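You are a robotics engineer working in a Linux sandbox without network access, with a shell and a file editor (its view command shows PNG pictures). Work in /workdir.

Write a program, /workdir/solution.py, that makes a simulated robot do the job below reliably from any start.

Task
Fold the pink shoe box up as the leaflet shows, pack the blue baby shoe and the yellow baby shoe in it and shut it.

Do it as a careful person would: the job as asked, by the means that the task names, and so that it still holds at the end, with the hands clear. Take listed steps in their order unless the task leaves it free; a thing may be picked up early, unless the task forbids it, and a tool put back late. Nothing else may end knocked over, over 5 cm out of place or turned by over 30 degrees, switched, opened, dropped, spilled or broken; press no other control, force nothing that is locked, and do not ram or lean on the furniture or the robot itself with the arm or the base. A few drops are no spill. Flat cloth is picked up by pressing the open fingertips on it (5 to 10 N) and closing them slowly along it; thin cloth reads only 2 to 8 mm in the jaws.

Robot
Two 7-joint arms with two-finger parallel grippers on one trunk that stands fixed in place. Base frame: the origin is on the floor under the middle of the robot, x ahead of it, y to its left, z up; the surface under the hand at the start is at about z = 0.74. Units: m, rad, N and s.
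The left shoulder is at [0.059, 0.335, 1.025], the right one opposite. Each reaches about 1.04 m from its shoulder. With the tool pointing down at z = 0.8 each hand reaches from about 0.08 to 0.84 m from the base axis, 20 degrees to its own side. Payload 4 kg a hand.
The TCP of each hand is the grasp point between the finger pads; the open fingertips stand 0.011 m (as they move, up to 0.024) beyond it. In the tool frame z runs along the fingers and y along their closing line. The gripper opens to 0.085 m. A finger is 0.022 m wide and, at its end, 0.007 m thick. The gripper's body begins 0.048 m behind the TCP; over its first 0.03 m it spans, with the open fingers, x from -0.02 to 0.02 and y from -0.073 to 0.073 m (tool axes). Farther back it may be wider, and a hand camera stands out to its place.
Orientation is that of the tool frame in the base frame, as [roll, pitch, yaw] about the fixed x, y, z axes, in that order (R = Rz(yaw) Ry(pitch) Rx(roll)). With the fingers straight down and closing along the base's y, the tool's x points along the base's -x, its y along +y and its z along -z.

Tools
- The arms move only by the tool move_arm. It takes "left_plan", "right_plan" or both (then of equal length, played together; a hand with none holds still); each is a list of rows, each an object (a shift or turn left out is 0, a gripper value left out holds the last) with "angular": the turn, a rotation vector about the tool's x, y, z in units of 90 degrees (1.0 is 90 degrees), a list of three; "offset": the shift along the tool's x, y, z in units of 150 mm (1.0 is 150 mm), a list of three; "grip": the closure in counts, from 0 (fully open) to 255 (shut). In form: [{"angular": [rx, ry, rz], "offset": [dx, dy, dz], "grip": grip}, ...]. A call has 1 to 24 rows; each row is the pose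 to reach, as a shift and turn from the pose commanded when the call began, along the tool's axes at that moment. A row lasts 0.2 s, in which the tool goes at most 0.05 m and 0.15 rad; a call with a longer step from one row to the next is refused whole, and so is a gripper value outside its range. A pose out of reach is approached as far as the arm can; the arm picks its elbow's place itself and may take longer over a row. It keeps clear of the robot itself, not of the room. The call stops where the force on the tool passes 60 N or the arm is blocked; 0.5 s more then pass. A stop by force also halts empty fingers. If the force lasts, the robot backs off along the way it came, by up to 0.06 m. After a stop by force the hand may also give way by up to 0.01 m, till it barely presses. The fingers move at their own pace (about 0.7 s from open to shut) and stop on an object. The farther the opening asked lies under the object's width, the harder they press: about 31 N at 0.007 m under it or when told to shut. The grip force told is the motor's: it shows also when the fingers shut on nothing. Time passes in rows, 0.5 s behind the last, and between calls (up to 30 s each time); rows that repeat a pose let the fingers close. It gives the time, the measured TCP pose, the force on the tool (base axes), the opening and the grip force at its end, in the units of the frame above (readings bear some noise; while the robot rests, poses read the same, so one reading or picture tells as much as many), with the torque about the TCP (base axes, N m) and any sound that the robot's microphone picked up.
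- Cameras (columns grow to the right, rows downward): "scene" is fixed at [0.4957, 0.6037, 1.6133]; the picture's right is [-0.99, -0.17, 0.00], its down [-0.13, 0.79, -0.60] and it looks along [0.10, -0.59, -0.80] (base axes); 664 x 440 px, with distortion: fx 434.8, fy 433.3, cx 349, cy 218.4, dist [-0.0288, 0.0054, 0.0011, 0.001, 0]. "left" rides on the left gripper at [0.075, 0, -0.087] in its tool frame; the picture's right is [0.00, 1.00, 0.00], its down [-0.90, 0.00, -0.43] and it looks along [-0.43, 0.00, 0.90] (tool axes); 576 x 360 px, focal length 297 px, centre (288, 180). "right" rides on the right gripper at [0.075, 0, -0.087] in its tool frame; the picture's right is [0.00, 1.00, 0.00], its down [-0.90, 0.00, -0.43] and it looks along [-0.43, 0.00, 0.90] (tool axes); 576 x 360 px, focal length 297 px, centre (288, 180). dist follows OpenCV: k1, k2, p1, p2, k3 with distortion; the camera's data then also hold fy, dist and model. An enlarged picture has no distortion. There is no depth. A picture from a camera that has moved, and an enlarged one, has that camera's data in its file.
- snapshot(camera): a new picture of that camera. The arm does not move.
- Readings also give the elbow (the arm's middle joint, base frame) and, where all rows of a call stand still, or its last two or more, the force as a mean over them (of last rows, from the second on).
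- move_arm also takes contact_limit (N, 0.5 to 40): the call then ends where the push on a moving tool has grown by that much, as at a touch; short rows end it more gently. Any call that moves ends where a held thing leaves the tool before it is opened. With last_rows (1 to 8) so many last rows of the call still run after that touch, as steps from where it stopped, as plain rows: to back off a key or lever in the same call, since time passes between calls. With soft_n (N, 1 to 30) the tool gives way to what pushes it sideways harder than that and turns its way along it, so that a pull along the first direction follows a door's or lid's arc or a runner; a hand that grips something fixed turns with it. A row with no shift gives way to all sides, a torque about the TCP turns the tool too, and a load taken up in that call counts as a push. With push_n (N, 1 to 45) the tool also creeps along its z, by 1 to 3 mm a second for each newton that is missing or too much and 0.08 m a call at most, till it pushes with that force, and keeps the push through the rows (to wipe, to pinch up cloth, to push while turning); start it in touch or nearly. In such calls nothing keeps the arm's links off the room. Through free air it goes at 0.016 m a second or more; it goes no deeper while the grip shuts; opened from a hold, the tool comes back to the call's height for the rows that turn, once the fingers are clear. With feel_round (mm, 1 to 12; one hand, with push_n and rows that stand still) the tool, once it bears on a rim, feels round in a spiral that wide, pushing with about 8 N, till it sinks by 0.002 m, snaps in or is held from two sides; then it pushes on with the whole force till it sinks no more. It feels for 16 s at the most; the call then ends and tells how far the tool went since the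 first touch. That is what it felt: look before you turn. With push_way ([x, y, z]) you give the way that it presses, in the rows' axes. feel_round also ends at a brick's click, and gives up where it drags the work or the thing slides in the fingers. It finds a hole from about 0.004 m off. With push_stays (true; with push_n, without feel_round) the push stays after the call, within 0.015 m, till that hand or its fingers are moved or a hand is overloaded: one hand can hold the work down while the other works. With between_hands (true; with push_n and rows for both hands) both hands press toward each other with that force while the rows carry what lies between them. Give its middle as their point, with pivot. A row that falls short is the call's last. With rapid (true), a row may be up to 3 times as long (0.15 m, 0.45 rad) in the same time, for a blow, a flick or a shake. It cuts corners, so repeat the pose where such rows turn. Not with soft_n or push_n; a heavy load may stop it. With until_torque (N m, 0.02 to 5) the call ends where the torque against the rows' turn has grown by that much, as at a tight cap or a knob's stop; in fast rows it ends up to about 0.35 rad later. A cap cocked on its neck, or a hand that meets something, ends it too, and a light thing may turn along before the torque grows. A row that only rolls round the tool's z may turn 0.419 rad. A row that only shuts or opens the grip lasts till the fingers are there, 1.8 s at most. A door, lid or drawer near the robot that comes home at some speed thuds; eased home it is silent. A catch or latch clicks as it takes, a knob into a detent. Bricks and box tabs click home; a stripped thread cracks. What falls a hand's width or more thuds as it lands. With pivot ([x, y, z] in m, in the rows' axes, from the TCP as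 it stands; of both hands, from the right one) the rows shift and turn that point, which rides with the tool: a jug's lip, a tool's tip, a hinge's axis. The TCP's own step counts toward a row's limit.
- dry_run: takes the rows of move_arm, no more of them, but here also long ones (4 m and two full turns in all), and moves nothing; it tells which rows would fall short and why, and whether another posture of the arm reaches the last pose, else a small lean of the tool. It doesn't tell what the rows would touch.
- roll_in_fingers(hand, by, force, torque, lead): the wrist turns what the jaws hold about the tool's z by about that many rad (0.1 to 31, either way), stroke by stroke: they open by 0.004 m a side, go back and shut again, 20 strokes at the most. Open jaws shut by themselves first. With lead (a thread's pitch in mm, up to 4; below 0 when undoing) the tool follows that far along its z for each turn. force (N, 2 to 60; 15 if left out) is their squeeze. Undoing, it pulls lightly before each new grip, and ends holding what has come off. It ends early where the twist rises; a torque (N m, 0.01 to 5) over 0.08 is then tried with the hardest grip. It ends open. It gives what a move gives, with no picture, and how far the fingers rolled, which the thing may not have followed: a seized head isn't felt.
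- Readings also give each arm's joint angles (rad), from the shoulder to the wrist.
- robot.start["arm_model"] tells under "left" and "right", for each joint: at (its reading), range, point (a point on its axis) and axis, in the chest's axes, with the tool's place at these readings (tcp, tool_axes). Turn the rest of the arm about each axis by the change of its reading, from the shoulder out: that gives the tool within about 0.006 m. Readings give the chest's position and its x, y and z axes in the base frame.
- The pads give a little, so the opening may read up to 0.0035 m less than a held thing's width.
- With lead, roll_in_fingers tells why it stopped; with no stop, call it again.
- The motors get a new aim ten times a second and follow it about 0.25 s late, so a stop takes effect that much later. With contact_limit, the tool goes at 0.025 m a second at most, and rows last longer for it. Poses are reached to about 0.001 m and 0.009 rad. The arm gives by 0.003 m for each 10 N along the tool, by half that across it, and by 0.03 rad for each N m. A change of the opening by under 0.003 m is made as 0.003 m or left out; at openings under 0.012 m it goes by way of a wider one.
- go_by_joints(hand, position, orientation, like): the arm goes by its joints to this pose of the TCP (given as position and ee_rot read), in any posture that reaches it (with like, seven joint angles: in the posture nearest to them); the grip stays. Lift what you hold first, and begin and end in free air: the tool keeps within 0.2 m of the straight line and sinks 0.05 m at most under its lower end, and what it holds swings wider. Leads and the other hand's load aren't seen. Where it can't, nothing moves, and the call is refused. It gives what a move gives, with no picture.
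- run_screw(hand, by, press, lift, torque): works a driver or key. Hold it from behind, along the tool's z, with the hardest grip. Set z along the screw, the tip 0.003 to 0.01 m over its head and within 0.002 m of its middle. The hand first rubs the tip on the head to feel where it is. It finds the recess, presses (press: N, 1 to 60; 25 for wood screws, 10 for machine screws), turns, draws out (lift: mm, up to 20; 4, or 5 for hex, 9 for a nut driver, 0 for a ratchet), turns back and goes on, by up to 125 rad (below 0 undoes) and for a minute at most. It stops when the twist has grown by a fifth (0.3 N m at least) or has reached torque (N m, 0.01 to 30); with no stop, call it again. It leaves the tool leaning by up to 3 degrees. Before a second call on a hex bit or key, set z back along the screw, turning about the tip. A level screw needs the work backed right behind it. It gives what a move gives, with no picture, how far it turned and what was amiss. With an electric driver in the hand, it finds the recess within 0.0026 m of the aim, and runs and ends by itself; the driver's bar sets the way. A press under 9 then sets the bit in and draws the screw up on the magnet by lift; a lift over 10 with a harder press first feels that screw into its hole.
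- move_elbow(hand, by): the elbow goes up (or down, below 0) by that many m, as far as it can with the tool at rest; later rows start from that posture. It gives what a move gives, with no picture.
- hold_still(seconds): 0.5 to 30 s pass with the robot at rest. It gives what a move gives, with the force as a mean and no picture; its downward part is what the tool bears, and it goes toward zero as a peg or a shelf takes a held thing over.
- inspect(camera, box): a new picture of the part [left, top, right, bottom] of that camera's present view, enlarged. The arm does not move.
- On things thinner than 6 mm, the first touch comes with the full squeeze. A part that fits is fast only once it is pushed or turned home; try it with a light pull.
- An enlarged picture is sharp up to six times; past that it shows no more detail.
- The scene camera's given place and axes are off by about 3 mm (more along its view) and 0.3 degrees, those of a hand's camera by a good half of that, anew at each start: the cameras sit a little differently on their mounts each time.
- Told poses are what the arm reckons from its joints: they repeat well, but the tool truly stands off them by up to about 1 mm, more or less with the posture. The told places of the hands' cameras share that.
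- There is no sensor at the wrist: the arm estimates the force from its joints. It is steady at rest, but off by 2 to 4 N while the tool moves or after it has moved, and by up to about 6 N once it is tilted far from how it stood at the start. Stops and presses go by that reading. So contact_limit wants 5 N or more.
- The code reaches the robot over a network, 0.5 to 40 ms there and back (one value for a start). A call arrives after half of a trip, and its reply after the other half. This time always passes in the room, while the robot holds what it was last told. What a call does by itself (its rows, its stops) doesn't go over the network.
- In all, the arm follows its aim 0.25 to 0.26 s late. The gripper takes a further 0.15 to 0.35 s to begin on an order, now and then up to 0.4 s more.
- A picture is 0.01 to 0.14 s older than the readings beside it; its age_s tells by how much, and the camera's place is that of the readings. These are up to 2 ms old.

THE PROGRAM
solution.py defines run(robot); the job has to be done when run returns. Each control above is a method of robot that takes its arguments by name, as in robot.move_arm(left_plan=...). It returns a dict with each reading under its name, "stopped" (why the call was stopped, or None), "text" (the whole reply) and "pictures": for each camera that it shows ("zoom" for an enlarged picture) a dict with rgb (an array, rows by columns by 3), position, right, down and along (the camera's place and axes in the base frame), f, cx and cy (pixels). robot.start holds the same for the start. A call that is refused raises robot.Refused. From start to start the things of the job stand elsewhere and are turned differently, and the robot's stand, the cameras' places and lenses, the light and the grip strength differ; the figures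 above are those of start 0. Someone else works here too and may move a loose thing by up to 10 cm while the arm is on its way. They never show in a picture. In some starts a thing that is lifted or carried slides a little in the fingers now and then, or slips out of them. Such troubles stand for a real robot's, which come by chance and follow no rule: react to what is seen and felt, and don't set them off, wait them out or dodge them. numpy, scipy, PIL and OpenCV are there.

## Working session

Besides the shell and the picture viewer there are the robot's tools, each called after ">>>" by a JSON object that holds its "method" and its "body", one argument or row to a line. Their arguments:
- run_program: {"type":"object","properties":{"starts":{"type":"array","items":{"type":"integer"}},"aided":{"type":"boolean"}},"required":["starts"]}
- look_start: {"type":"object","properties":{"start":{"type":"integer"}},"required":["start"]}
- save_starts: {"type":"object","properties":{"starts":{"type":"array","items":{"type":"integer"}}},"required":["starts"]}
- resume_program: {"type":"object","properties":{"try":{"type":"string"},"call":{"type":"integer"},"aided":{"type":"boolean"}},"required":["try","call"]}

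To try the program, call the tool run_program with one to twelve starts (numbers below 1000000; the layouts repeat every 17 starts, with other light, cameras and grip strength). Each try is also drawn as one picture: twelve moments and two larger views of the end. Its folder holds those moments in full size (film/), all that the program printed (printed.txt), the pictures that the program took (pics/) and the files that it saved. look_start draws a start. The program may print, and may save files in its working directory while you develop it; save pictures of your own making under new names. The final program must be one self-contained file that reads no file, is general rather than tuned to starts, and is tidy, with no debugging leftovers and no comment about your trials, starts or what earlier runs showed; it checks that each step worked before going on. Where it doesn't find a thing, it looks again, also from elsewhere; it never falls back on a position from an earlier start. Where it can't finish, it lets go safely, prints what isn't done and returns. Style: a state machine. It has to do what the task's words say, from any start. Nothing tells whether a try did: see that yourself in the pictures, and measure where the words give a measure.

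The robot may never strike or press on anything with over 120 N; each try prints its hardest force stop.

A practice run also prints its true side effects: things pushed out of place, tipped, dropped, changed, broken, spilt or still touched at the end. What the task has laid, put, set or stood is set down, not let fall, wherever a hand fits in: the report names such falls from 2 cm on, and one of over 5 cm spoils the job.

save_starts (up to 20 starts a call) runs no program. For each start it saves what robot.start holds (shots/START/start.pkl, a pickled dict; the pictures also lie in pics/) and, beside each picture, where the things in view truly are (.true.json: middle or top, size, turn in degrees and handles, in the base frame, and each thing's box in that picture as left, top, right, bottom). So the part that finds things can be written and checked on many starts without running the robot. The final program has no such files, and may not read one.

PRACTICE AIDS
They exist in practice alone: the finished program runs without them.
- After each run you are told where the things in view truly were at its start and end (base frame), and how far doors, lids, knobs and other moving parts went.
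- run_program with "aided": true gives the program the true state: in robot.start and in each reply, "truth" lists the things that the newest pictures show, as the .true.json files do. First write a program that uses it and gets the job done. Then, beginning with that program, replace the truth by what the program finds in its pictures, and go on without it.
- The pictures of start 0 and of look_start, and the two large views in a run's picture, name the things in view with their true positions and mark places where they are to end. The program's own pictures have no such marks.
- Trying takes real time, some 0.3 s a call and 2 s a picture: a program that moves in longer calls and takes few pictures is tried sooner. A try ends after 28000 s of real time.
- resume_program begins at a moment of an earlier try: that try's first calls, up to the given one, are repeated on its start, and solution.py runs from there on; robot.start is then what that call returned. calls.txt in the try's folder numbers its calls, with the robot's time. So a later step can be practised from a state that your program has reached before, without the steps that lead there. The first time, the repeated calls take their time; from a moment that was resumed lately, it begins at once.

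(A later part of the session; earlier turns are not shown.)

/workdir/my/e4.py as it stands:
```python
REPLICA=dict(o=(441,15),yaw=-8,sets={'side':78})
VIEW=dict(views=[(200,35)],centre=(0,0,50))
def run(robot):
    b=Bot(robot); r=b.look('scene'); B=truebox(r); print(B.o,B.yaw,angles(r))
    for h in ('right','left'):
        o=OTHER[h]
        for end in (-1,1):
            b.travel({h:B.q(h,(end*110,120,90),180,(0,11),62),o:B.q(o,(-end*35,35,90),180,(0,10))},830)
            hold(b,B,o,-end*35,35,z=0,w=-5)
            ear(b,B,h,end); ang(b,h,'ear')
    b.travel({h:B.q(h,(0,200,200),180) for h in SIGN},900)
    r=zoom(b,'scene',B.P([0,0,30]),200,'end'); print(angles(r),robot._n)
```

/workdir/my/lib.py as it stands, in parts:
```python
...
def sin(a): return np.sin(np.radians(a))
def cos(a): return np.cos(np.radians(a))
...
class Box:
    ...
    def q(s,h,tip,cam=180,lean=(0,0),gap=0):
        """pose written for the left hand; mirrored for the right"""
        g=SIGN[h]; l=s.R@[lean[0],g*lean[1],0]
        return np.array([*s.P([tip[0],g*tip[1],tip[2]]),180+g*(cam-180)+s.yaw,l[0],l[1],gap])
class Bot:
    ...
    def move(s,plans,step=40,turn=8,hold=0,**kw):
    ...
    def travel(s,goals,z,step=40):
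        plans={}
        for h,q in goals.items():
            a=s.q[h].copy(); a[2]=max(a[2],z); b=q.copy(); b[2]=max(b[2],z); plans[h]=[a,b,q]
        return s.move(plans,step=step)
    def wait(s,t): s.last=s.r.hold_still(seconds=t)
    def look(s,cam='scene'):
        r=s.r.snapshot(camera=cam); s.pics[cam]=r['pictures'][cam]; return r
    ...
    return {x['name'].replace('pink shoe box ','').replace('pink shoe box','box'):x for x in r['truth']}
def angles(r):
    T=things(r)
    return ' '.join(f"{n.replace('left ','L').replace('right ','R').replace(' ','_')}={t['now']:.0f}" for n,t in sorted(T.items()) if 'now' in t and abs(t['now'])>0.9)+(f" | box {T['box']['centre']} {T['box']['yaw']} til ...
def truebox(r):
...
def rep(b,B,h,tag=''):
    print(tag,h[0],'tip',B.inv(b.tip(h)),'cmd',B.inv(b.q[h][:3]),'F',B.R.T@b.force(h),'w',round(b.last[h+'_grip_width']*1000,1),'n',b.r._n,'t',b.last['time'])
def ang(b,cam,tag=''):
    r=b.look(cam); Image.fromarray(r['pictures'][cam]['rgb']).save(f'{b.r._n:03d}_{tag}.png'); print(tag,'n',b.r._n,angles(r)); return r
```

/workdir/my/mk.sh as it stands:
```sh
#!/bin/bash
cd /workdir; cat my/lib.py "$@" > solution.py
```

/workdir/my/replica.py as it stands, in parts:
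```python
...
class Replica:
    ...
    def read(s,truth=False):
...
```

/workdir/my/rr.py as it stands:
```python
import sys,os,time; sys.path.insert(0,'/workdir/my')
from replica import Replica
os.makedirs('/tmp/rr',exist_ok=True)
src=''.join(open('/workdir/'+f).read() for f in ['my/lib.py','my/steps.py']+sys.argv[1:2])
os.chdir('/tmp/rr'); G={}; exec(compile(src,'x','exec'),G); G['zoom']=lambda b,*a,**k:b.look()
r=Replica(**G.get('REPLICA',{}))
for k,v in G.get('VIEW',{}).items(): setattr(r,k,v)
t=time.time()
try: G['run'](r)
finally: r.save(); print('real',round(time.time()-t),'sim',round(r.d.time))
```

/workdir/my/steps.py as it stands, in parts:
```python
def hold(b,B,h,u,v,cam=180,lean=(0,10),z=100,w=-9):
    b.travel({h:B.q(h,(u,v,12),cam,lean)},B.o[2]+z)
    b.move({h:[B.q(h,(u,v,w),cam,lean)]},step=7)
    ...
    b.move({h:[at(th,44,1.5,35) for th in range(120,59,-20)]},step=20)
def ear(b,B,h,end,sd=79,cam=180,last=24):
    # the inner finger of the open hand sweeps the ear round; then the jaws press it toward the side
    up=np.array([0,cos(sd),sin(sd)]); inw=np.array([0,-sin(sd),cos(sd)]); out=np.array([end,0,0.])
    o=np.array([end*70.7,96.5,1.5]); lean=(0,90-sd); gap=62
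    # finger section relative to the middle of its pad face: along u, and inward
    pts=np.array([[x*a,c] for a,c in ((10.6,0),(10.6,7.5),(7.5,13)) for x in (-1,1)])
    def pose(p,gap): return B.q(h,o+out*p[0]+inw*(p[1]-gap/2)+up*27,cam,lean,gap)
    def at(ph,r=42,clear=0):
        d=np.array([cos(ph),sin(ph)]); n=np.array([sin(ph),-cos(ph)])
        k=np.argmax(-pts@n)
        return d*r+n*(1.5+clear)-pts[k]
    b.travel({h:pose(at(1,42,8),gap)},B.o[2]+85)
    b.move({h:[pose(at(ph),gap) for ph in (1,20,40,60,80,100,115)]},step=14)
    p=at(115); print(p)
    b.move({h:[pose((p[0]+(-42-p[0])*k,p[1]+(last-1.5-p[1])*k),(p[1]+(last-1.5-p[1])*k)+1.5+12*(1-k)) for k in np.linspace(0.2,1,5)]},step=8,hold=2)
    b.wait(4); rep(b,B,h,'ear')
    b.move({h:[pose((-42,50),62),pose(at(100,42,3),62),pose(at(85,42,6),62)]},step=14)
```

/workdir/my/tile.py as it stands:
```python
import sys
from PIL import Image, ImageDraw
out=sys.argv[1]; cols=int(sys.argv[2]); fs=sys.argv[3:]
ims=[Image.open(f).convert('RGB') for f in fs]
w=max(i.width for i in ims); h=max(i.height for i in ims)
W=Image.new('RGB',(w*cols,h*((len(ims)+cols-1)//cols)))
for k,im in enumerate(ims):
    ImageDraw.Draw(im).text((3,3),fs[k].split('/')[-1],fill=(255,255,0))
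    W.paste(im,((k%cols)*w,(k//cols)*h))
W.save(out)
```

View /workdir/my/t.png

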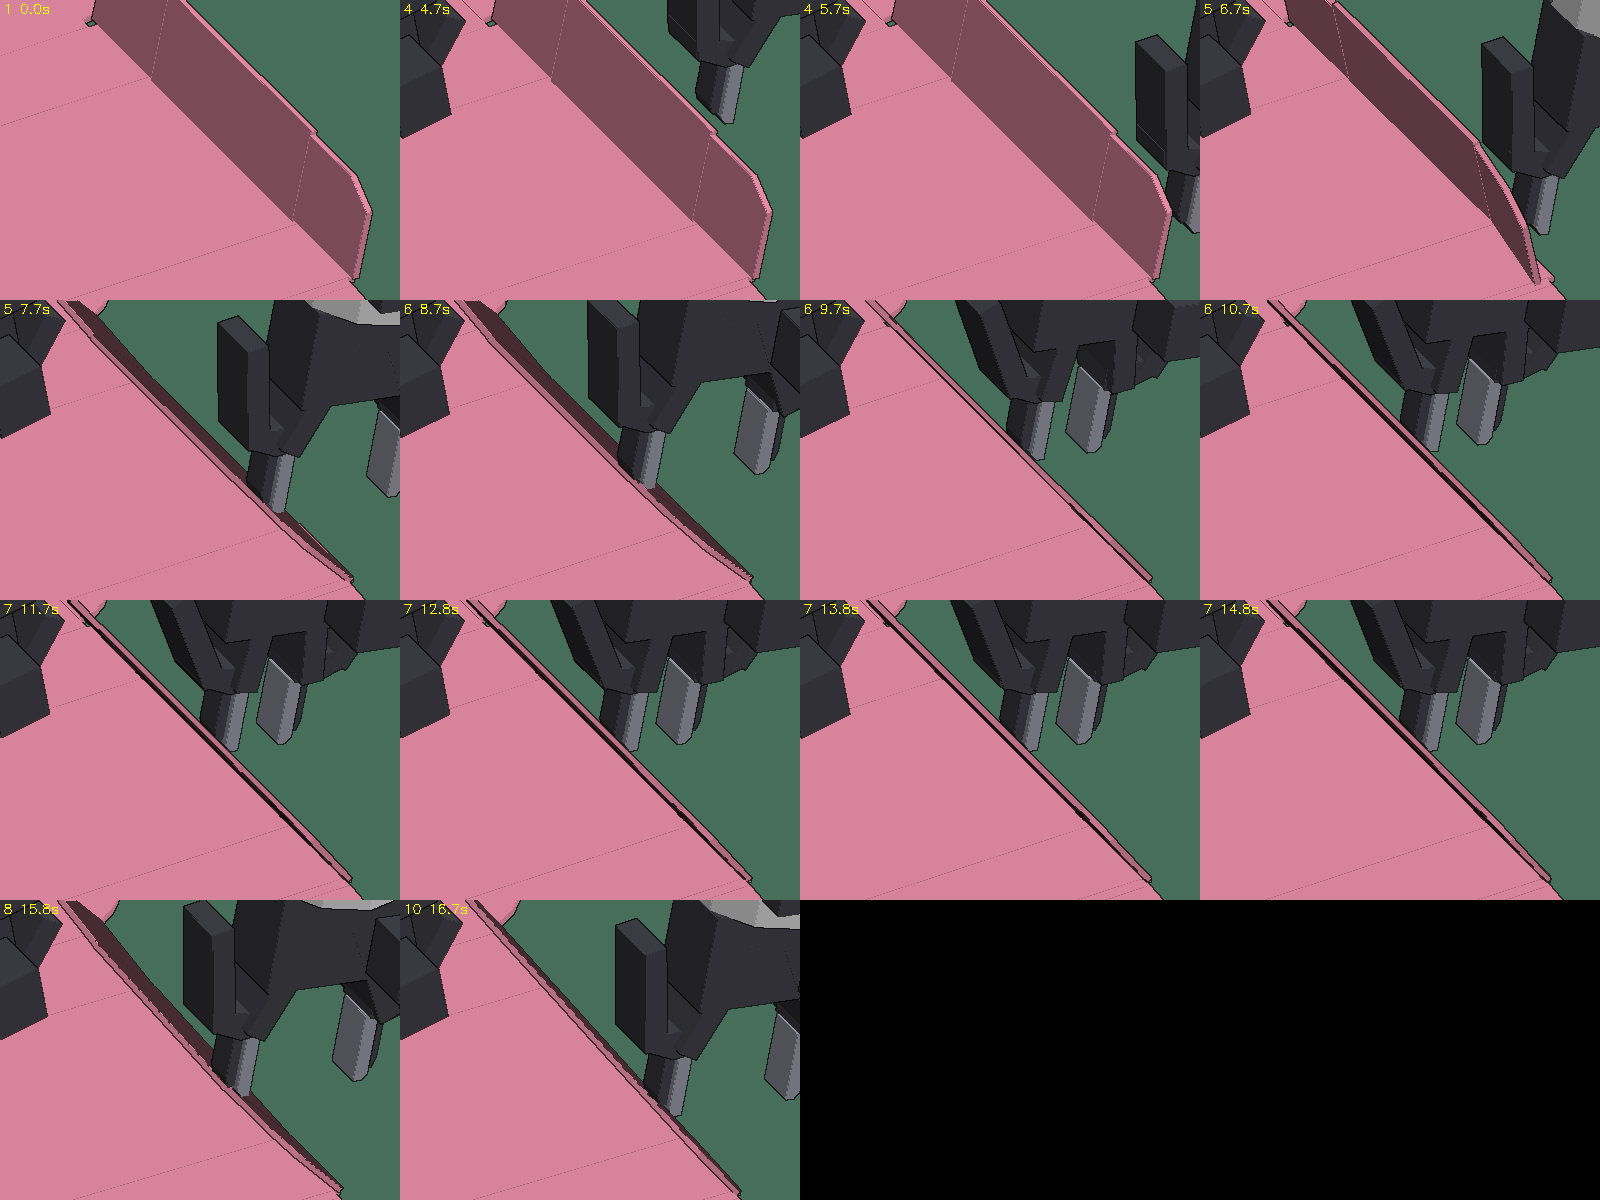

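```bash
cd /workdir; python3 - <<'E'
s=open('my/steps.py').read()
i=s.index('def ear(')
s=s[:i]+'''def ear(b,B,h,end,sd=78,cam=180,last=22,up0=17,r0=47):
    # the inner finger of the open hand sweeps the ear round; then the jaws press it toward the side
    up=np.array([0,cos(sd),sin(sd)]); inw=np.array([0,-sin(sd),cos(sd)]); out=np.array([end,0,0.])
    o=np.array([end*70.7,96.5,1.5]); lean=(0,90-sd); gap=62
    # finger section relative to the middle of its pad face: along u, and inward
    pts=np.array([[x*a,c] for a,c in ((10.6,0),(10.6,7.5),(7.5,13)) for x in (-1,1)])
    def pose(p,gap,z=up0): return B.q(h,o+out*p[0]+inw*(p[1]-gap/2)+up*z,cam,lean,gap)
    def at(ph,r=r0,clear=0):
        d=np.array([cos(ph),sin(ph)]); n=np.array([sin(ph),-cos(ph)])
        k=np.argmax(-pts@n)
        return d*r+n*(1.5+clear)-pts[k]
    b.travel({h:pose(at(1,r0,8),gap)},B.o[2]+85)
    b.move({h:[pose(at(ph,r0-(r0-42)*ph/115),gap) for ph in (1,20,40,60,80,100,115)]},step=14)
    p=at(115,42)
    b.move({h:[pose((p[0]+(-42-p[0])*k,p[1]+(last-1.5-p[1])*k),(p[1]+(last-1.5-p[1])*k)+1.5+12*(1-k),up0+8*k) for k in np.linspace(0.2,1,5)]},step=8,hold=2)
    b.wait(4); rep(b,B,h,'ear'); ang(b,h,'pinched')
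    b.move({h:[pose((-42,50),62,25),pose(at(100,42,3),62,25),pose(at(85,42,6),62,25)]},step=14)
'''
open('my/steps.py','w').write(s)
E
python3 my/rr.py my/e4.py; my/mk.sh my/steps.py my/e4.py
```

```text
[441.  15. 740.] -8.0 Lside=78 Rside=78 | box [0.441, 0.015, 0.742] -98.0 tilt 0
     . 6 Rbackp>right front ear:1
ear r tip [-29.  -92.4  27.9] cmd [-28.7 -92.4  27.9] F [-0.4 -0.  -0. ] w 22.2 n 8 t 15.0
pinched n 9 Lside=78 Rfront_ear=160 Rside=78 | box [0.441, 0.015, 0.741] -97.9 tilt 0
ear n 11 Lside=78 Rfront_ear=54 Rside=71 | box [0.443, 0.01, 0.741] -95.4 tilt 0
     . 16 Rbackp>right back ear:1
ear r tip [ 28.9 -93.6  28. ] cmd [ 28.7 -92.4  27.9] F [ 0.2 -1.5  0.2] w 22.3 n 18 t 32.1
pinched n 19 Lside=78 Rback_ear=164 Rfront_ear=63 Rside=90 | box [0.443, 0.007, 0.741] -94.6 tilt 0
ear n 21 Lside=78 Rback_ear=53 Rfront_ear=63 Rside=76 | box [0.443, 0.007, 0.741] -94.6 tilt 0
     . 26 Lbackm>left front ear:9 Lbackm>left side:0
     . 27 Lbackm>left side:5
     . 28 Lbackm>left side:2
ear l tip [-28.9  93.8  28.2] cmd [-28.7  92.4  27.9] F [-0.2  1.8  0.7] w 21.8 n 28 t 48.6
pinched n 29 Lside=111 Rback_ear=62 Rfront_ear=63 Rside=78 | box [0.444, 0.005, 0.741] -94.4 tilt 0
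     . 30 Lbackm>left side:6 Lbackm>left front ear:2
ear n 31 Lside=118 Rback_ear=62 Rfront_ear=63 Rside=78 | box [0.442, 0.004, 0.741] -93.7 tilt 0
     . 32 Lbackm>left front ear:2
     . 36 Lbackm>left back ear:3
     . 37 Lbackm>left back ear:1 Lbackm>left side:1
ear l tip [28.7 92.4 27.9] cmd [28.7 92.4 27.9] F [ 0. -0.  0.] w 22.0 n 38 t 65.7
pinched n 39 Lside=78 Rback_ear=62 Rfront_ear=63 Rside=78 | box [0.454, -0.042, 0.741] -84.0 tilt 0
     . 40 Lbackm>left side:2 Lbackm>left back ear:2
ear n 41 Lback_ear=5 Lside=95 Rback_ear=62 Rfront_ear=63 Rside=78 | box [0.454, -0.042, 0.741] -84.1 tilt 0
     . 42 Lbackm>left back ear:1
Lside=78 Rback_ear=62 Rfront_ear=63 Rside=78 | box [0.453, -0.059, 0.741] -86.8 tilt 0 43
real 11 sim 70
```

```bash
cd /workdir; python3 - <<'E'
s=open('my/steps.py').read()
i=s.index('    b.move({h:[pose((p[0]+(-42')
s=s[:i]+'''    pinch=[pose((p[0]+(-42-p[0])*k,p[1]+(last-1.5-p[1])*k),(p[1]+(last-1.5-p[1])*k)+1.5+12*(1-k),up0+8*k) for k in np.linspace(0.2,1,5)]
    b.move({h:pinch},step=8,hold=2)
    b.wait(4); rep(b,B,h,'ear'); ang(b,h,'pinched')
    b.move({h:pinch[-2::-1]+[pose(at(ph,40,c),56,25) for ph,c in ((115,0),(100,2),(85,4))]},step=14)
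'''
open('my/steps.py','w').write(s)
E
python3 my/rr.py my/e4.py | grep -v '^  '; my/mk.sh my/steps.py my/e4.py
```

```text
[441.  15. 740.] -8.0 Lside=78 Rside=78 | box [0.441, 0.015, 0.742] -98.0 tilt 0
ear r tip [-29.  -92.4  27.9] cmd [-28.7 -92.4  27.9] F [-0.4 -0.  -0. ] w 22.2 n 8 t 15.0
pinched n 9 Lside=78 Rfront_ear=160 Rside=78 | box [0.441, 0.015, 0.741] -97.9 tilt 0
ear n 11 Lside=78 Rfront_ear=94 Rside=78 | box [0.441, 0.015, 0.741] -97.9 tilt 0
ear r tip [ 29.  -92.4  27.9] cmd [ 28.7 -92.4  27.9] F [ 0.4 -0.  -0. ] w 22.2 n 18 t 32.3
pinched n 19 Lside=78 Rback_ear=160 Rfront_ear=94 Rside=78 | box [0.441, 0.015, 0.741] -98.0 tilt 0
ear n 21 Lside=78 Rback_ear=94 Rfront_ear=94 Rside=78 | box [0.441, 0.015, 0.741] -98.0 tilt 0
ear l tip [-29.   92.4  27.9] cmd [-28.7  92.4  27.9] F [-0.3  0.1 -0. ] w 22.2 n 28 t 49.0
pinched n 29 Lfront_ear=160 Lside=78 Rback_ear=94 Rfront_ear=94 Rside=78 | box [0.441, 0.015, 0.741] -98.2 tilt 0
ear n 31 Lfront_ear=94 Lside=78 Rback_ear=94 Rfront_ear=94 Rside=78 | box [0.441, 0.015, 0.741] -98.2 tilt 0
ear l tip [28.9 92.3 27.9] cmd [28.7 92.4 27.9] F [ 0.3 -0.1  0. ] w 22.1 n 38 t 66.3
pinched n 39 Lback_ear=160 Lfront_ear=94 Lside=78 Rback_ear=94 Rfront_ear=94 Rside=78 | box [0.441, 0.015, 0.741] -98.2 tilt 0
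ear n 41 Lback_ear=94 Lfront_ear=94 Lside=78 Rback_ear=94 Rfront_ear=94 Rside=78 | box [0.441, 0.015, 0.741] -98.2 tilt 0
Lback_ear=94 Lfront_ear=94 Lside=78 Rback_ear=94 Rfront_ear=94 Rside=78 | box [0.441, 0.015, 0.741] -98.2 tilt 0 43
real 10 sim 71
```

>>> {"method": "resume_program", "body": {
  "try": "012_start15",
  "call": 22,
  "aided": true
}}

```text
start 15: the program ran to its end; ended at 131 s after 44 calls; force stops 0; side effects: none; picture: runs/014_start15/film.png
truly, at the start (base frame, m): pink shoe box middle [0.441, 0.015, 0.741], turned -98.0 degrees; blue baby shoe middle [0.403, 0.27, 0.755], turned -162.0 degrees; pink shoe box inside top [0.442, 0.015, 0.743], turned -98.0 degrees; yellow baby shoe middle [0.401, -0.229, 0.755], turned 150.0 degrees; pink shoe box left back ear middle [0.557, 0.123, 0.741], turned to 0.0 degrees (shut 90.0, open 0.0); pink shoe box left side middle [0.458, 0.137, 0.741], turned to 0.0 degrees (shut 90.0, open 0.0); pink shoe box right back ear middle [0.522, -0.121, 0.741], turned to 0.0 degrees (shut 90.0, open 0.0); pink shoe box right side middle [0.423, -0.107, 0.741], turned to 0.0 degrees (shut 90.0, open 0.0); pink shoe box left lid wing middle [0.654, 0.098, 0.741], turned to 0.0 degrees (shut 90.0, open 0.0); pink shoe box left front ear middle [0.359, 0.151, 0.741], turned to -0.0 degrees (shut 90.0, open 0.0); pink shoe box right lid wing middle [0.622, -0.124, 0.741], turned to 0.0 degrees (shut 90.0, open 0.0); duster middle [0.564, 0.555, 0.759], its own corners [[0.633, 0.6, 0.741], [0.612, 0.526, 0.758], [0.474, 0.504, 0.741], [0.477, 0.587, 0.751]], 24% lying open; pink shoe box right front ear middle [0.324, -0.092, 0.741], turned to -0.0 degrees (shut 90.0, open 0.0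); pink shoe box back wall middle [0.54, 0.001, 0.741], turned to -0.0 degrees (shut 90.0, open 0.0); pink shoe box lid middle [0.635, -0.013, 0.741], turned to 0.0 degrees (shut 90.0, open 0.0); pink shoe box front wall middle [0.341, 0.03, 0.741], turned to -0.0 degrees (shut 90.0, open 0.0)
truly, at the end (base frame, m): pink shoe box middle [0.442, 0.002, 0.742], turned -95.0 degrees; blue baby shoe middle [0.403, 0.27, 0.755], turned -162.0 degrees; pink shoe box inside top [0.443, 0.002, 0.743], turned -95.0 degrees; yellow baby shoe middle [0.401, -0.229, 0.755], turned 150.0 degrees; pink shoe box right side middle [0.432, -0.103, 0.767], turned to 71.8 degrees (shut 90.0, open 0.0); pink shoe box left side middle [0.453, 0.117, 0.76], turned to 42.7 degrees (shut 90.0, open 0.0); pink shoe box right back ear middle [0.503, -0.081, 0.776], turned to 93.7 degrees (shut 90.0, open 0.0); pink shoe box right front ear middle [0.332, -0.093, 0.767], turned to -0.9 degrees (shut 90.0, open 0.0); pink shoe box left back ear middle [0.552, 0.107, 0.76], turned to 1.0 degrees (shut 90.0, open 0.0); pink shoe box left front ear middle [0.353, 0.126, 0.76], turned to 1.0 degrees (shut 90.0, open 0.0); pink shoe box front wall middle [0.341, 0.011, 0.742], turned to 0.2 degrees (shut 90.0, open 0.0); pink shoe box left lid wing middle [0.651, 0.094, 0.742], turned to 0.1 degrees (shut 90.0, open 0.0); pink shoe box back wall middle [0.542, -0.008, 0.742], turned to -0.2 degrees (shut 90.0, open 0.0); pink shoe box wall top middle [0.312, 0.014, 0.742], turned to 0.0 degrees (shut 90.0, open 0.0); pink shoe box right lid wing middle [0.63, -0.129, 0.742], turned to 0.1 degrees (shut 90.0, open 0.0); pink shoe box inner wall middle [0.282, 0.017, 0.742], turned to 0.0 degrees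 (shut 90.0, open 0.0)
truly, parts that move: pink shoe box left back ear turns from 90 (shut) to 0 (open) degrees: 0 at the start, -1.3 to 6.1 on the way, 1 at the end; pink shoe box left side turns from 90 (shut) to 0 (open) degrees: 0 at the start, 0 to 77 on the way, 42.7 at the end; pink shoe box right back ear turns from 90 (shut) to 0 (open) degrees: 0 at the start, 0 to 161.2 on the way, 93.7 at the end; pink shoe box right side turns from 90 (shut) to 0 (open) degrees: 0 at the start, 0 to 130.3 on the way, 71.8 at the end; pink shoe box left lid wing turns from 90 (shut) to 0 (open) degrees: 0 at the start, 0 to 0.1 on the way, 0.1 at the end; pink shoe box left front ear turns from 90 (shut) to 0 (open) degrees: -0 at the start, -0 to 3.5 on the way, 1 at the end; pink shoe box right lid wing turns from 90 (shut) to 0 (open) degrees: 0 at the start, 0 to 0.1 on the way, 0.1 at the end; pink shoe box right front ear turns from 90 (shut) to 0 (open) degrees: -0 at the start, -4.1 to -0 on the way, -0.9 at the end
[443.   16.7 740. ] -8.800353011566562 Lside=21 Rside=75 | box [0.443, 0.017, 0.741] -99.0 tilt 0
ear r tip [-28.7 -93.1  28.5] cmd [-28.7 -92.4  27.9] F [ 1.5 -1.1 -1.7] w 21.6 n 10 t 70.0
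pinched n 11 Lside=21 Rside=84 | box [0.446, 0.014, 0.741] -98.0 tilt 0
ear n 13 Lside=21 Rside=75 | box [0.446, 0.014, 0.741] -98.0 tilt 0
ear r tip [ 28.9 -93.4  28.3] cmd [ 28.7 -92.4  27.9] F [ 3.7 -2.8  1. ] w 22.4 n 20 t 88.5
pinched n 21 Lside=21 Rback_ear=161 Rside=80 | box [0.445, 0.014, 0.741] -98.0 tilt 0
ear n 23 Lside=21 Rback_ear=94 Rside=72 | box [0.445, 0.014, 0.741] -98.0 tilt 0
ear l tip [-32.4  91.   19.8] cmd [-28.7  92.4  27.9] F [-2.3 -0.1 -4.2] w 22.4 n 30 t 106.6
pinched n 31 Lfront_ear=1 Lside=77 Rback_ear=94 Rside=72 | box [0.454, 0.012, 0.741] -102.0 tilt 0
ear n 33 Lfront_ear=4 Lside=49 Rback_ear=94 Rside=72 | box [0.45, 0.013, 0.741] -100.0 tilt 0
ear l tip [26.  89.8 20.1] cmd [28.7 92.4 27.9] F [ 1.7  0.7 -3. ] w 22.4 n 40 t 125.8
pinched n 41 Lback_ear=1 Lside=76 Rback_ear=94 Rside=72 | box [0.44, 0.01, 0.741] -93.0 tilt 0
ear n 43 Lback_ear=5 Lside=50 Rback_ear=94 Rside=72 | box [0.443, 0.009, 0.741] -94.0 tilt 0
Lback_ear=1 Lfront_ear=1 Lside=43 Rback_ear=94 Rside=72 | box [0.442, 0.002, 0.742] -95.0 tilt 0 45
```

```bash
cd /workdir; ls runs/014_start15 runs/014_start15/film; cat runs/013_start15/printed.txt | cut -c1-170 | head -30; head -32 runs/013_start15/calls.txt | tr '\n' ';'; python3 my/tile.py my/t.png 3 runs/014_start15/011_pinched.png runs/014_start15/013_ear.png runs/014_start15/021_pinched.png
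```

```text
runs/014_start15:
011_pinched.png
013_ear.png
021_pinched.png
023_ear.png
031_pinched.png
033_ear.png
041_pinched.png
043_ear.png
calls.txt
end.png
film
film.png
pics
printed.txt
solution.py

runs/014_start15/film:
00_0s.png
01_13s.png
02_24s.png
03_36s.png
04_50s.png
05_51s.png
06_70s.png
07_82s.png
08_94s.png
09_107s.png
10_119s.png
11_131s.png
[440.8  15.4 740. ] -8.29218270352307
hold r tip [ 30.8 -35.3   2.2] cmd [ 30. -35.  -9.] F [-3.4 -4.8 24.1] w 0.0 n 4 t 6.0
preload l tip [-25.7 159.9   0.2] cmd [-25.  151.6  -0.3] F [-0.2 11.7 -0.6] w 0.0 n 6 t 9.7
lifted l tip [-26.2 136.5  44.3] cmd [-25.  129.2  40.1] F [-1.8 11.5  9.7] w 0.0 n 7 t 12.6
over l tip [-25.3  74.4  27.9] cmd [-25.   74.   26.5] F [0.9 1.  3.5] w 0.0 n 10 t 24.8
side n 12 Lside=78 | box [0.441, 0.015, 0.741] -98.0 tilt 0
hold l tip [29.9 34.8  2.6] cmd [30. 35. -9.] F [-5.4  6.2 22.7] w 0.0 n 15 t 33.1
preload r tip [ -25.5 -161.    -0.3] cmd [ -25.  -151.6   -0.3] F [  1.  -14.3   4.8] w 0.0 n 17 t 36.6
lifted r tip [ -26.3 -137.1   44.2] cmd [ -25.  -129.2   40.1] F [ -1.9 -15.3  13.1] w 0.0 n 18 t 39.5
over r tip [-24.4 -74.6  27.7] cmd [-25.  -74.   26.5] F [ 0.8 -2.5  5.3] w 0.0 n 21 t 51.7
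side n 23 Lside=78 Rside=78 | box [0.442, 0.016, 0.741] -99.0 tilt 0
[-5.8 38.7]
ear r tip [-28.8 -92.1  29.6] cmd [-28.7 -91.3  30. ] F [-0.2 -2.2  0.8] w 24.0 n 30 t 70.3
ear n 32 Lback_ear=-1 Lside=74 Rfront_ear=71 Rside=76 | box [0.444, 0.001, 0.741] -94.0 tilt 0
[-5.8 38.7]
ear r tip [ 31.9 -96.4  30.2] cmd [ 28.7 -91.3  30. ] F [ 8.3 -7.8  1.7] w 25.2 n 39 t 88.6
ear n 41 Lback_ear=-1 Lfront_ear=-3 Lside=60 Rback_ear=1 Rfront_ear=74 Rside=79 | box [0.443, 0.002, 0.742] -93.0 tilt 0
[-5.8 38.7]
ear l tip [-29.2  91.3  30.7] cmd [-28.7  91.3  30. ] F [ 1.1 -0.5 -2.2] w 24.0 n 48 t 105.7
ear n 50 Lback_ear=-1 Lfront_ear=4 Lside=108 Rback_ear=1 Rfront_ear=74 Rside=79 | box [0.442, -0.001, 0.741] -92.0 tilt 0
[-5.8 38.7]
ear l tip [28.6 91.  30.4] cmd [28.7 91.3 30. ] F [ 1.5 -1.9 -1.6] w 23.6 n 57 t 123.5
ear n 59 Lback_ear=98 Lfront_ear=1 Lside=68 Rback_ear=1 Rfront_ear=74 Rside=78 | box [0.442, -0.01, 0.741] -90.0 tilt 0
Lback_ear=98 Lfront_ear=1 Lside=68 Rback_ear=1 Rfront_ear=74 Rside=78 | box [0.442, -0.01, 0.742] -90.0 tilt 0 61
1 3.4 s move_arm;2 4.9 s move_arm;3 6.0 s move_arm;4 7.7 s move_arm;5 9.7 s move_arm;6 12.6 s move_arm;7 15.8 s move_arm;8 18.3 s move_arm;9 24.8 s hold_still;10 26.2 s move_arm;11 26.2 s snapshot;12 30.3 s move_arm;13 32.0 s move_arm;14 33.1 s move_arm;15 34.6 s move_arm;16 36.6 s move_arm;17 39.5 s move_arm;18 42.7 s move_arm;19 45.2 s move_arm;20 51.7 s hold_still;21 53.1 s move_arm;22 53.1 s snapshot;23 57.2 s move_arm;24 58.5 s move_arm;25 59.5 s move_arm;26 60.9 s move_arm;27 63.7 s move_arm;28 65.8 s move_arm;29 70.3 s hold_still;30 72.3 s move_arm;31 72.3 s snapshot;32 75.0 s move_arm;
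```

View /workdir/runs/014_start15/film.png

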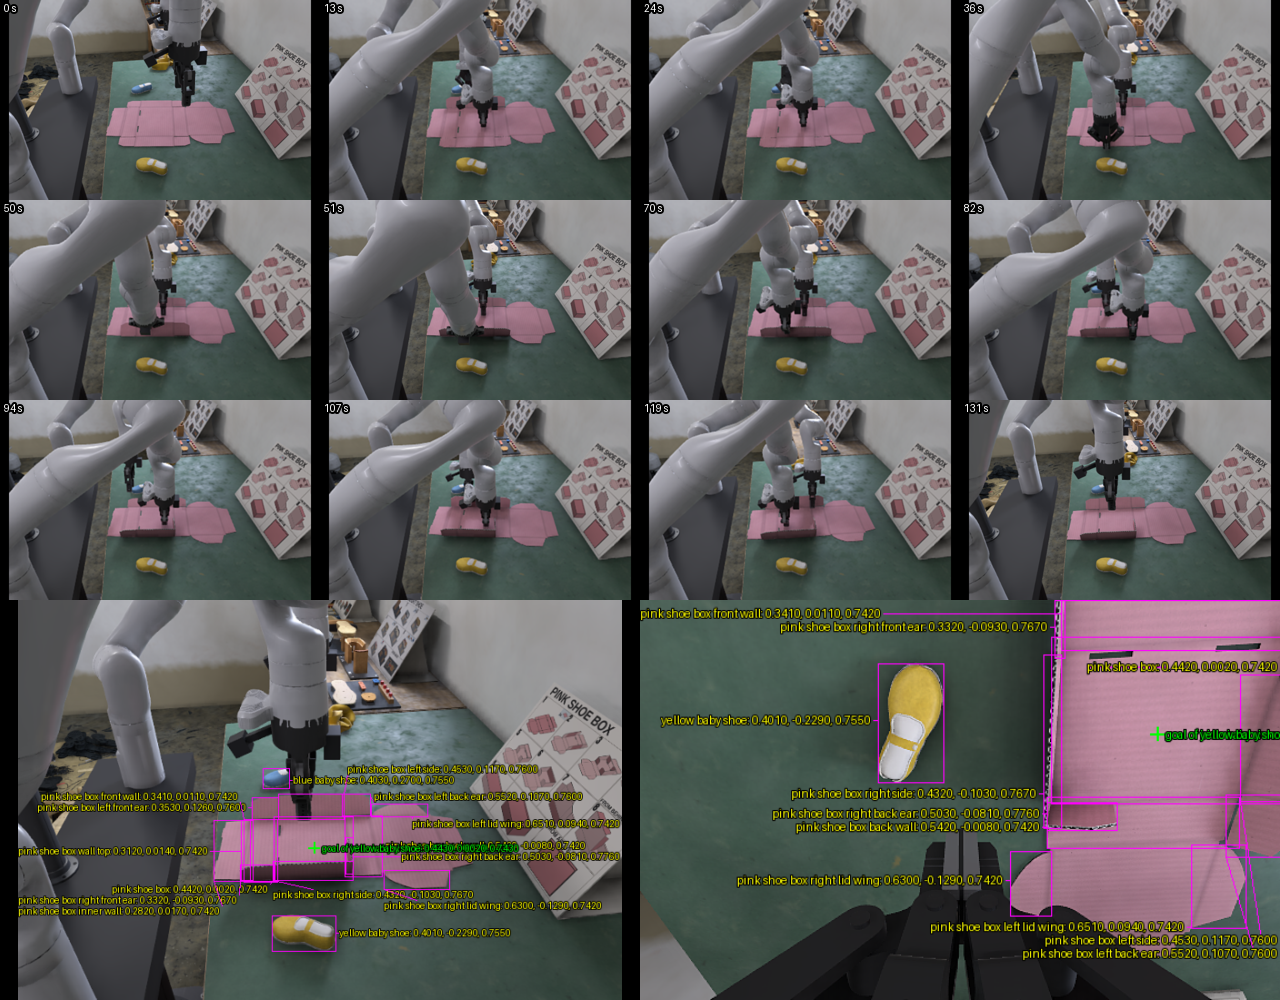

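```bash
cd /workdir; python3 - <<'E'
s=open('my/steps.py').read()
s=s.replace('''    b.travel({h:pose(at(1,r0,8),gap)},B.o[2]+85)
    b.move({h:[pose(at(ph''','''    b.travel({h:pose(at(1,r0,15),gap,70)},B.o[2]+75)
    b.move({h:[pose(at(1,r0,13),gap),pose(at(1,r0,4),gap)]},step=25)
    b.move({h:[pose(at(ph''')
s=s.replace("; ang(b,h,'pinched')","")
s+='''
def lift_front(b,B,h,v=20,pre=6.5):
    # cam away from the robot; the x face of the shut fingers lifts the free edge
    L=110.6
    def face(u,w): return B.q(h,(u-10.6,v,w),360)
    def at(th,r,off): return face(-74.1-r*cos(th)-off*sin(th),1.5+r*sin(th)-off*cos(th))
    b.travel({h:face(-195,10)},B.o[2]+90)
    b.move({h:[face(-195,-0.3),face(-184.7+pre,-0.3)]},step=5)
    rep(b,B,h,'preload')
    b.move({h:[at(th,L-pre,1.8-2*min(1,th/10)) for th in range(3,58,3)]},step=6)
    rep(b,B,h,'lifted'); ang(b,h,'lifted')
    b.move({h:[at(62,100,0),at(70,94,1.5),at(80,92,1.5),at(90,92,1.5),face(-62,90),face(-50,84)]},step=8)
    rep(b,B,h,'up'); ang(b,h,'up')
    b.move({h:[face(-75,92),face(-110,92),face(-150,85)]},step=20)
FINGER=np.array([(0,0),(4.5,0),(7.2,3),(11,5),(13,10)])
def roll_front(b,B,h,v=20,s=38):
    def pose(p,gap): return B.q(h,(p[0]-gap/2,v,p[1]),450,(0,0),gap)
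    def at(psi,hinge,r):
        d=np.array([-cos(psi),sin(psi)]); n=np.array([-sin(psi),-cos(psi)])
        return hinge+d*r+n*1.5-FINGER[np.argmax(-FINGER@n)]
    top=np.array([-74.1,54.6]); inner=np.array([-67.2,54.6])
    b.move({h:[pose((-165,80),58)]},step=20)
    b.move({h:[pose((-110,80),58)]+[pose(at(p,top,s+7),58) for p in (110,130,150,165)]+[pose(at(180,inner,s),56)]},step=10)
    rep(b,B,h,'flat'); ang(b,h,'flat')
    way=[at(p,inner,s) for p in range(190,261,10)]
    b.move({h:[pose(p,p[0]+80-3*k/7) for k,p in enumerate(way)]},step=4)
    rep(b,B,h,'down'); ang(b,h,'down')
    b.move({h:[B.q(h,(-70.6,v,17),450,(0,0),0)]},step=4,hold=4)
    rep(b,B,h,'pinch'); ang(b,h,'pinch')
    b.move({h:[B.q(h,(-70.6,v,17),450,(0,0),40)]},hold=3)
    b.move({h:[B.q(h,(-70.6,v,100),450,(0,0),40)]})
'''
open('my/steps.py','w').write(s)
E
cat > my/e5.py <<'E'
REPLICA=dict(o=(441,15),yaw=-8,sets={'side':78,'ear':92})
VIEW=dict(views=[(110,25)],centre=(-50,0,70),verbose=1,scale=1.2)
def run(robot):
    b=Bot(robot); r=b.look('scene'); B=truebox(r); print(B.o,B.yaw,angles(r))
    h='right';o='left'
    b.travel({h:B.q(h,(-195,60,120),360),o:B.q(o,(20,35,120),360,(20,8))},860)
    hold(b,B,o,20,35,360,(20,8),z=0,w=-9)
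    lift_front(b,B,h); ang(b,h,'free')
    roll_front(b,B,h); ang(b,h,'end')
E
python3 my/rr.py my/e5.py
```

```text
[441.  15. 740.] -8.0 Lback_ear=92 Lfront_ear=92 Lside=78 Rback_ear=92 Rfront_ear=92 Rside=78 | box [0.441, 0.015, 0.742] -98.0 tilt 0
preload r tip [-194.9  -20.     0. ] cmd [-188.8  -20.    -0.3] F [-7.8 -0.1  0.7] w 0 n 7 t 12.6
lifted r tip [-143.9  -20.2   89.8] cmd [-141.2  -20.    88.9] F [-3.5 -0.2  2. ] w 0 n 8 t 17.5
lifted n 9 front_wall=52 inner_wall=5 Lback_ear=92 Lfront_ear=92 Lside=78 Rback_ear=92 Rfront_ear=92 Rside=78 wall_top=5 | box [0.443, 0.015, 0.741] -97.8 tilt 0
up r tip [-63.5 -19.8  85.3] cmd [-60.6 -20.   84. ] F [-3.8  0.2  2.9] w 0 n 10 t 20.8
up n 11 front_wall=98 inner_wall=6 Lback_ear=92 Lfront_ear=114 Lside=71 Rback_ear=92 Rfront_ear=114 Rside=71 wall_top=9 | box [0.444, 0.014, 0.741] -97.6 tilt 0
free n 13 front_wall=50 Lback_ear=92 Lfront_ear=92 Lside=78 Rback_ear=92 Rfront_ear=92 Rside=78 wall_top=1 | box [0.444, 0.014, 0.741] -97.6 tilt 0
     . 15 Rbackm>inner wall:16
flat r tip [-61.1 -20.   60. ] cmd [-61.7 -20.   56.1] F [ 0.6 -0.1  9. ] w 56.1 n 15 t 29.9
flat n 16 front_wall=107 inner_wall=6 Lback_ear=92 Lfront_ear=140 Lside=55 Rback_ear=92 Rfront_ear=140 Rside=55 wall_top=53 | box [0.444, 0.014, 0.741] -97.5 tilt 0
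     . 17 NEAR left palm/right outerm:27 NEAR left outerp/right outerm:0
down r tip [-65.7 -19.9  20.3] cmd [-68.1 -20.   17.4] F [2.9 0.1 6.5] w 20.2 n 17 t 33.6
down n 18 front_wall=88 inner_wall=6 Lback_ear=92 Lfront_ear=131 Lside=23 Rback_ear=92 Rfront_ear=130 Rside=22 wall_top=150 | box [0.443, 0.014, 0.741] -97.8 tilt 0
pinch r tip [-70.2 -19.9  21. ] cmd [-70.6 -20.   17. ] F [-0.2  0.2  9.4] w 18.6 n 19 t 35.1
pinch n 20 front_wall=88 inner_wall=5 Lback_ear=92 Lfront_ear=129 Lside=21 Rback_ear=92 Rfront_ear=128 Rside=21 wall_top=151 | box [0.443, 0.015, 0.741] -97.8 tilt 0
end n 23 front_wall=64 Lback_ear=92 Lfront_ear=90 Lside=6 Rback_ear=92 Rfront_ear=90 Rside=6 wall_top=88 | box [0.443, 0.015, 0.741] -97.8 tilt 0
real 7 sim 38
```

View /workdir/my/t.png

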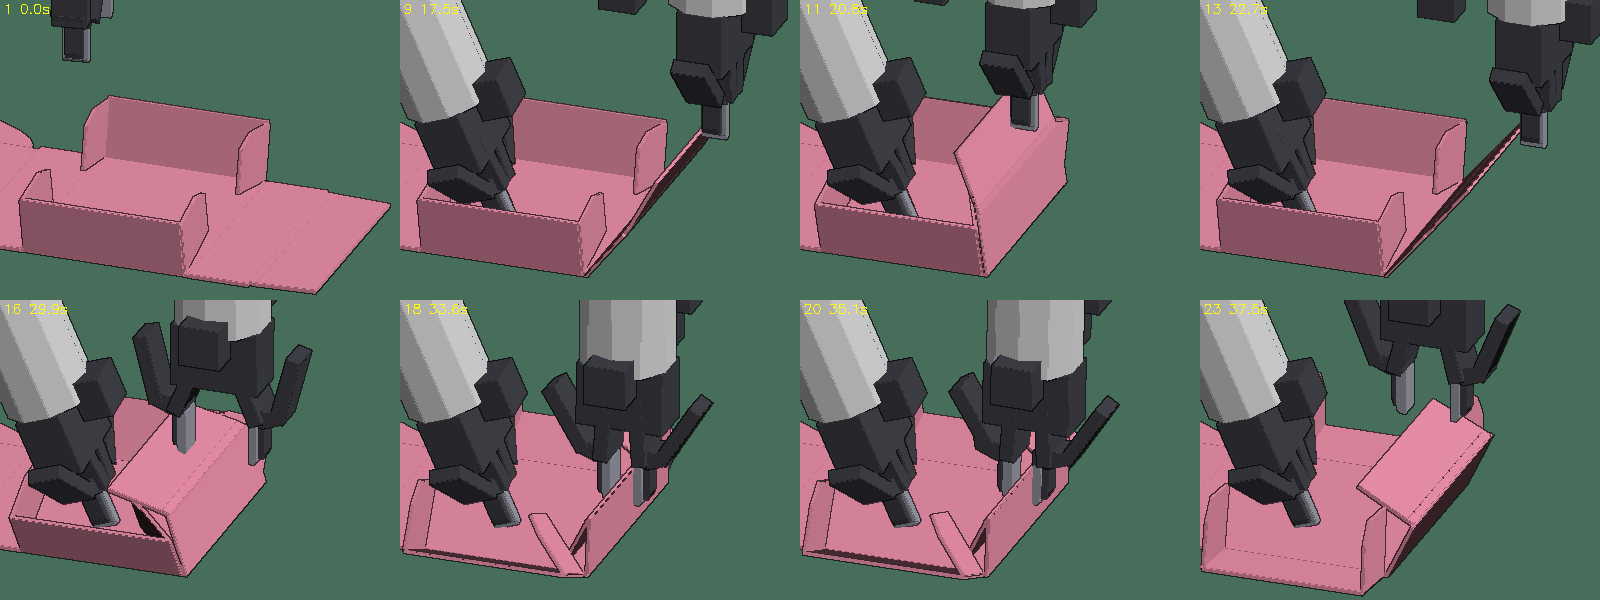

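```bash
cd /workdir; python3 - <<'E'
s=open('my/steps.py').read()
s=s[:s.index('def lift_front')]
s+='''
def dirn(a): return np.array([-cos(a),sin(a)])
def chain(a1,fold,s):
    return np.array([-74.1,1.5])+53.1*dirn(a1)+s*dirn(a1+fold)+1.5*dirn(a1+fold-90)
def lift_front(b,B,h,v=25,pre=7,fold=80,s=44,top=90):
    # cam away from the robot; the x face of the shut fingers lifts the free edge
    def face(p): return B.q(h,(p[0]-10.6,v,p[1]),360)
    b.travel({h:face((-195,10))},B.o[2]+90)
    b.move({h:[face((-195,-0.3)),face((-184.7+pre,-0.3))]},step=5)
    rep(b,B,h,'preload')
    b.move({h:[face(chain(0,f,57.5)+[p,-0.3-2*min(1,f/30)]) for f,p in ((8,7),(16,8),(24,8),(32,7),(45,6),(60,5),(70,4),(fold,3))]},step=4)
    rep(b,B,h,'hooked'); ang(b,h,'hooked')
    b.move({h:[face(chain(0,fold,57.5)+[3,-13.5])]+[face(chain(a,fold,s)+2*dirn(a+fold+90)) for a in range(10,top+1,10)]},step=6)
    rep(b,B,h,'up'); ang(b,h,'up')
    p=chain(top,fold,s)+2*dirn(top+fold+90)
    def pose(p,gap): return B.q(h,(p[0]-gap/2,v,p[1]),450,(0,0),gap)
    p=p-[4.5,0.5]
    b.move({h:[pose(p,0)]})
    rep(b,B,h,'spun'); ang(b,h,'spun')
    b.move({h:[pose(p,g) for g in range(6,49,6)]},step=4)
    inner=np.array([-67.2,54.6])
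    way=[inner+dirn(a)*33+1.5*dirn(a-90) for a in range(180,261,10)]
    b.move({h:[pose(p,p[0]+80-3*k/8) for k,p in enumerate(way[:4])]},step=4)
    rep(b,B,h,'half'); ang(b,h,'half')
    b.move({h:[pose(p,p[0]+80-3*k/8) for k,p in enumerate(way) if k>3]},step=4)
    rep(b,B,h,'down'); ang(b,h,'down')
    b.move({h:[B.q(h,(-70.6,v,19),450,(0,0),0)]},step=4,hold=4)
    rep(b,B,h,'pinch'); ang(b,h,'pinch')
    b.move({h:[B.q(h,(-70.6,v,19),450,(0,0),40)]},hold=3)
    b.move({h:[B.q(h,(-70.6,v,100),450,(0,0),40)]})
'''
open('my/steps.py','w').write(s)
E
cat > my/e5.py <<'E'
REPLICA=dict(o=(441,15),yaw=-8,sets={'side':78,'ear':83})
VIEW=dict(views=[(60,30)],centre=(-60,0,50),verbose=1,scale=1.4)
def run(robot):
    b=Bot(robot); r=b.look('scene'); B=truebox(r); print(B.o,B.yaw,angles(r))
    h='right';o='left'
    b.travel({h:B.q(h,(-195,60,120),360),o:B.q(o,(25,40,120),360,(25,8))},860)
    hold(b,B,o,25,40,360,(25,8),z=0,w=-9)
    lift_front(b,B,h); ang(b,h,'end')
E
sed -i "s/def angles(r):/def angles(r,skip=None):/" my/lib.py
python3 my/rr.py my/e5.py | sed 's/[LR]back_ear=[0-9]* //g'
```

```text
[441.  15. 740.] -8.0 Lfront_ear=83 Lside=78 Rfront_ear=83 Rside=78 | box [0.441, 0.015, 0.742] -98.0 tilt 0
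preload r tip [-194.8  -25.1    0. ] cmd [-188.3  -25.    -0.3] F [-8.4 -0.1  0.7] w 0 n 7 t 12.6
hooked r tip [-149.2  -25.1   56.5] cmd [-146.3  -25.    55.6] F [-3.8 -0.1  2.1] w 0 n 8 t 17.5
hooked n 9 front_wall=5 inner_wall=7 Lfront_ear=83 Lside=78 Rfront_ear=83 Rside=78 wall_top=65 | box [0.444, 0.015, 0.741] -97.7 tilt 0
up r tip [-42.4 -24.9  63.6] cmd [-41.3 -25.   61.7] F [-1.4  0.1  4.2] w 0 n 11 t 24.3
up n 12 front_wall=85 inner_wall=7 Lfront_ear=106 Lside=84 Rfront_ear=106 Rside=84 wall_top=79 | box [0.444, 0.014, 0.741] -97.4 tilt 0
     . 13 Louterm>left side:2 NEAR left pod/right outerm:21
spun r tip [-35.7 -24.   63.2] cmd [-35.2 -25.   61.2] F [-0.6  1.3  4.5] w 0 n 13 t 27.4
spun n 14 front_wall=82 inner_wall=7 Lfront_ear=99 Lside=85 Rfront_ear=97 Rside=86 wall_top=82 | box [0.445, 0.014, 0.741] -97.2 tilt 0
     . 15 Louterm>left side:2
     . 16 Louterm>left side:16
half r tip [-56.7 -24.9  41.3] cmd [-58.4 -25.   39.4] F [2.1 0.2 4.4] w 41.2 n 16 t 31.6
half n 17 front_wall=85 inner_wall=44 Lfront_ear=89 Lside=89 Rfront_ear=89 Rside=89 wall_top=78 | box [0.444, 0.014, 0.741] -97.0 tilt 0
     . 18 Louterm>left side:9
down r tip [-64.9 -24.7  23.5] cmd [-68.5 -25.   22.4] F [4.5 0.4 2.6] w 17.7 n 18 t 33.7
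down n 19 front_wall=89 inner_wall=80 Lfront_ear=90 Lside=89 Rfront_ear=90 Rside=89 wall_top=87 | box [0.444, 0.014, 0.741] -97.0 tilt 0
   [click]
     . 20 Louterm>left side:9
pinch r tip [-70.6 -24.4  21. ] cmd [-70.6 -25.   19. ] F [-0.   0.8  5.2] w 9.2 n 20 t 35.2
pinch n 21 front_wall=90 inner_wall=90 Lfront_ear=90 Lside=89 Rfront_ear=90 Rside=90 wall_top=90 | box [0.444, 0.015, 0.741] -97.2 tilt 0
     . 22 Louterm>left side:8
     . 23 Louterm>left side:7
end n 24 front_wall=90 inner_wall=90 Lfront_ear=90 Lside=89 Rfront_ear=90 Rside=89 wall_top=90 | box [0.444, 0.015, 0.741] -97.1 tilt 0
real 7 sim 38
```

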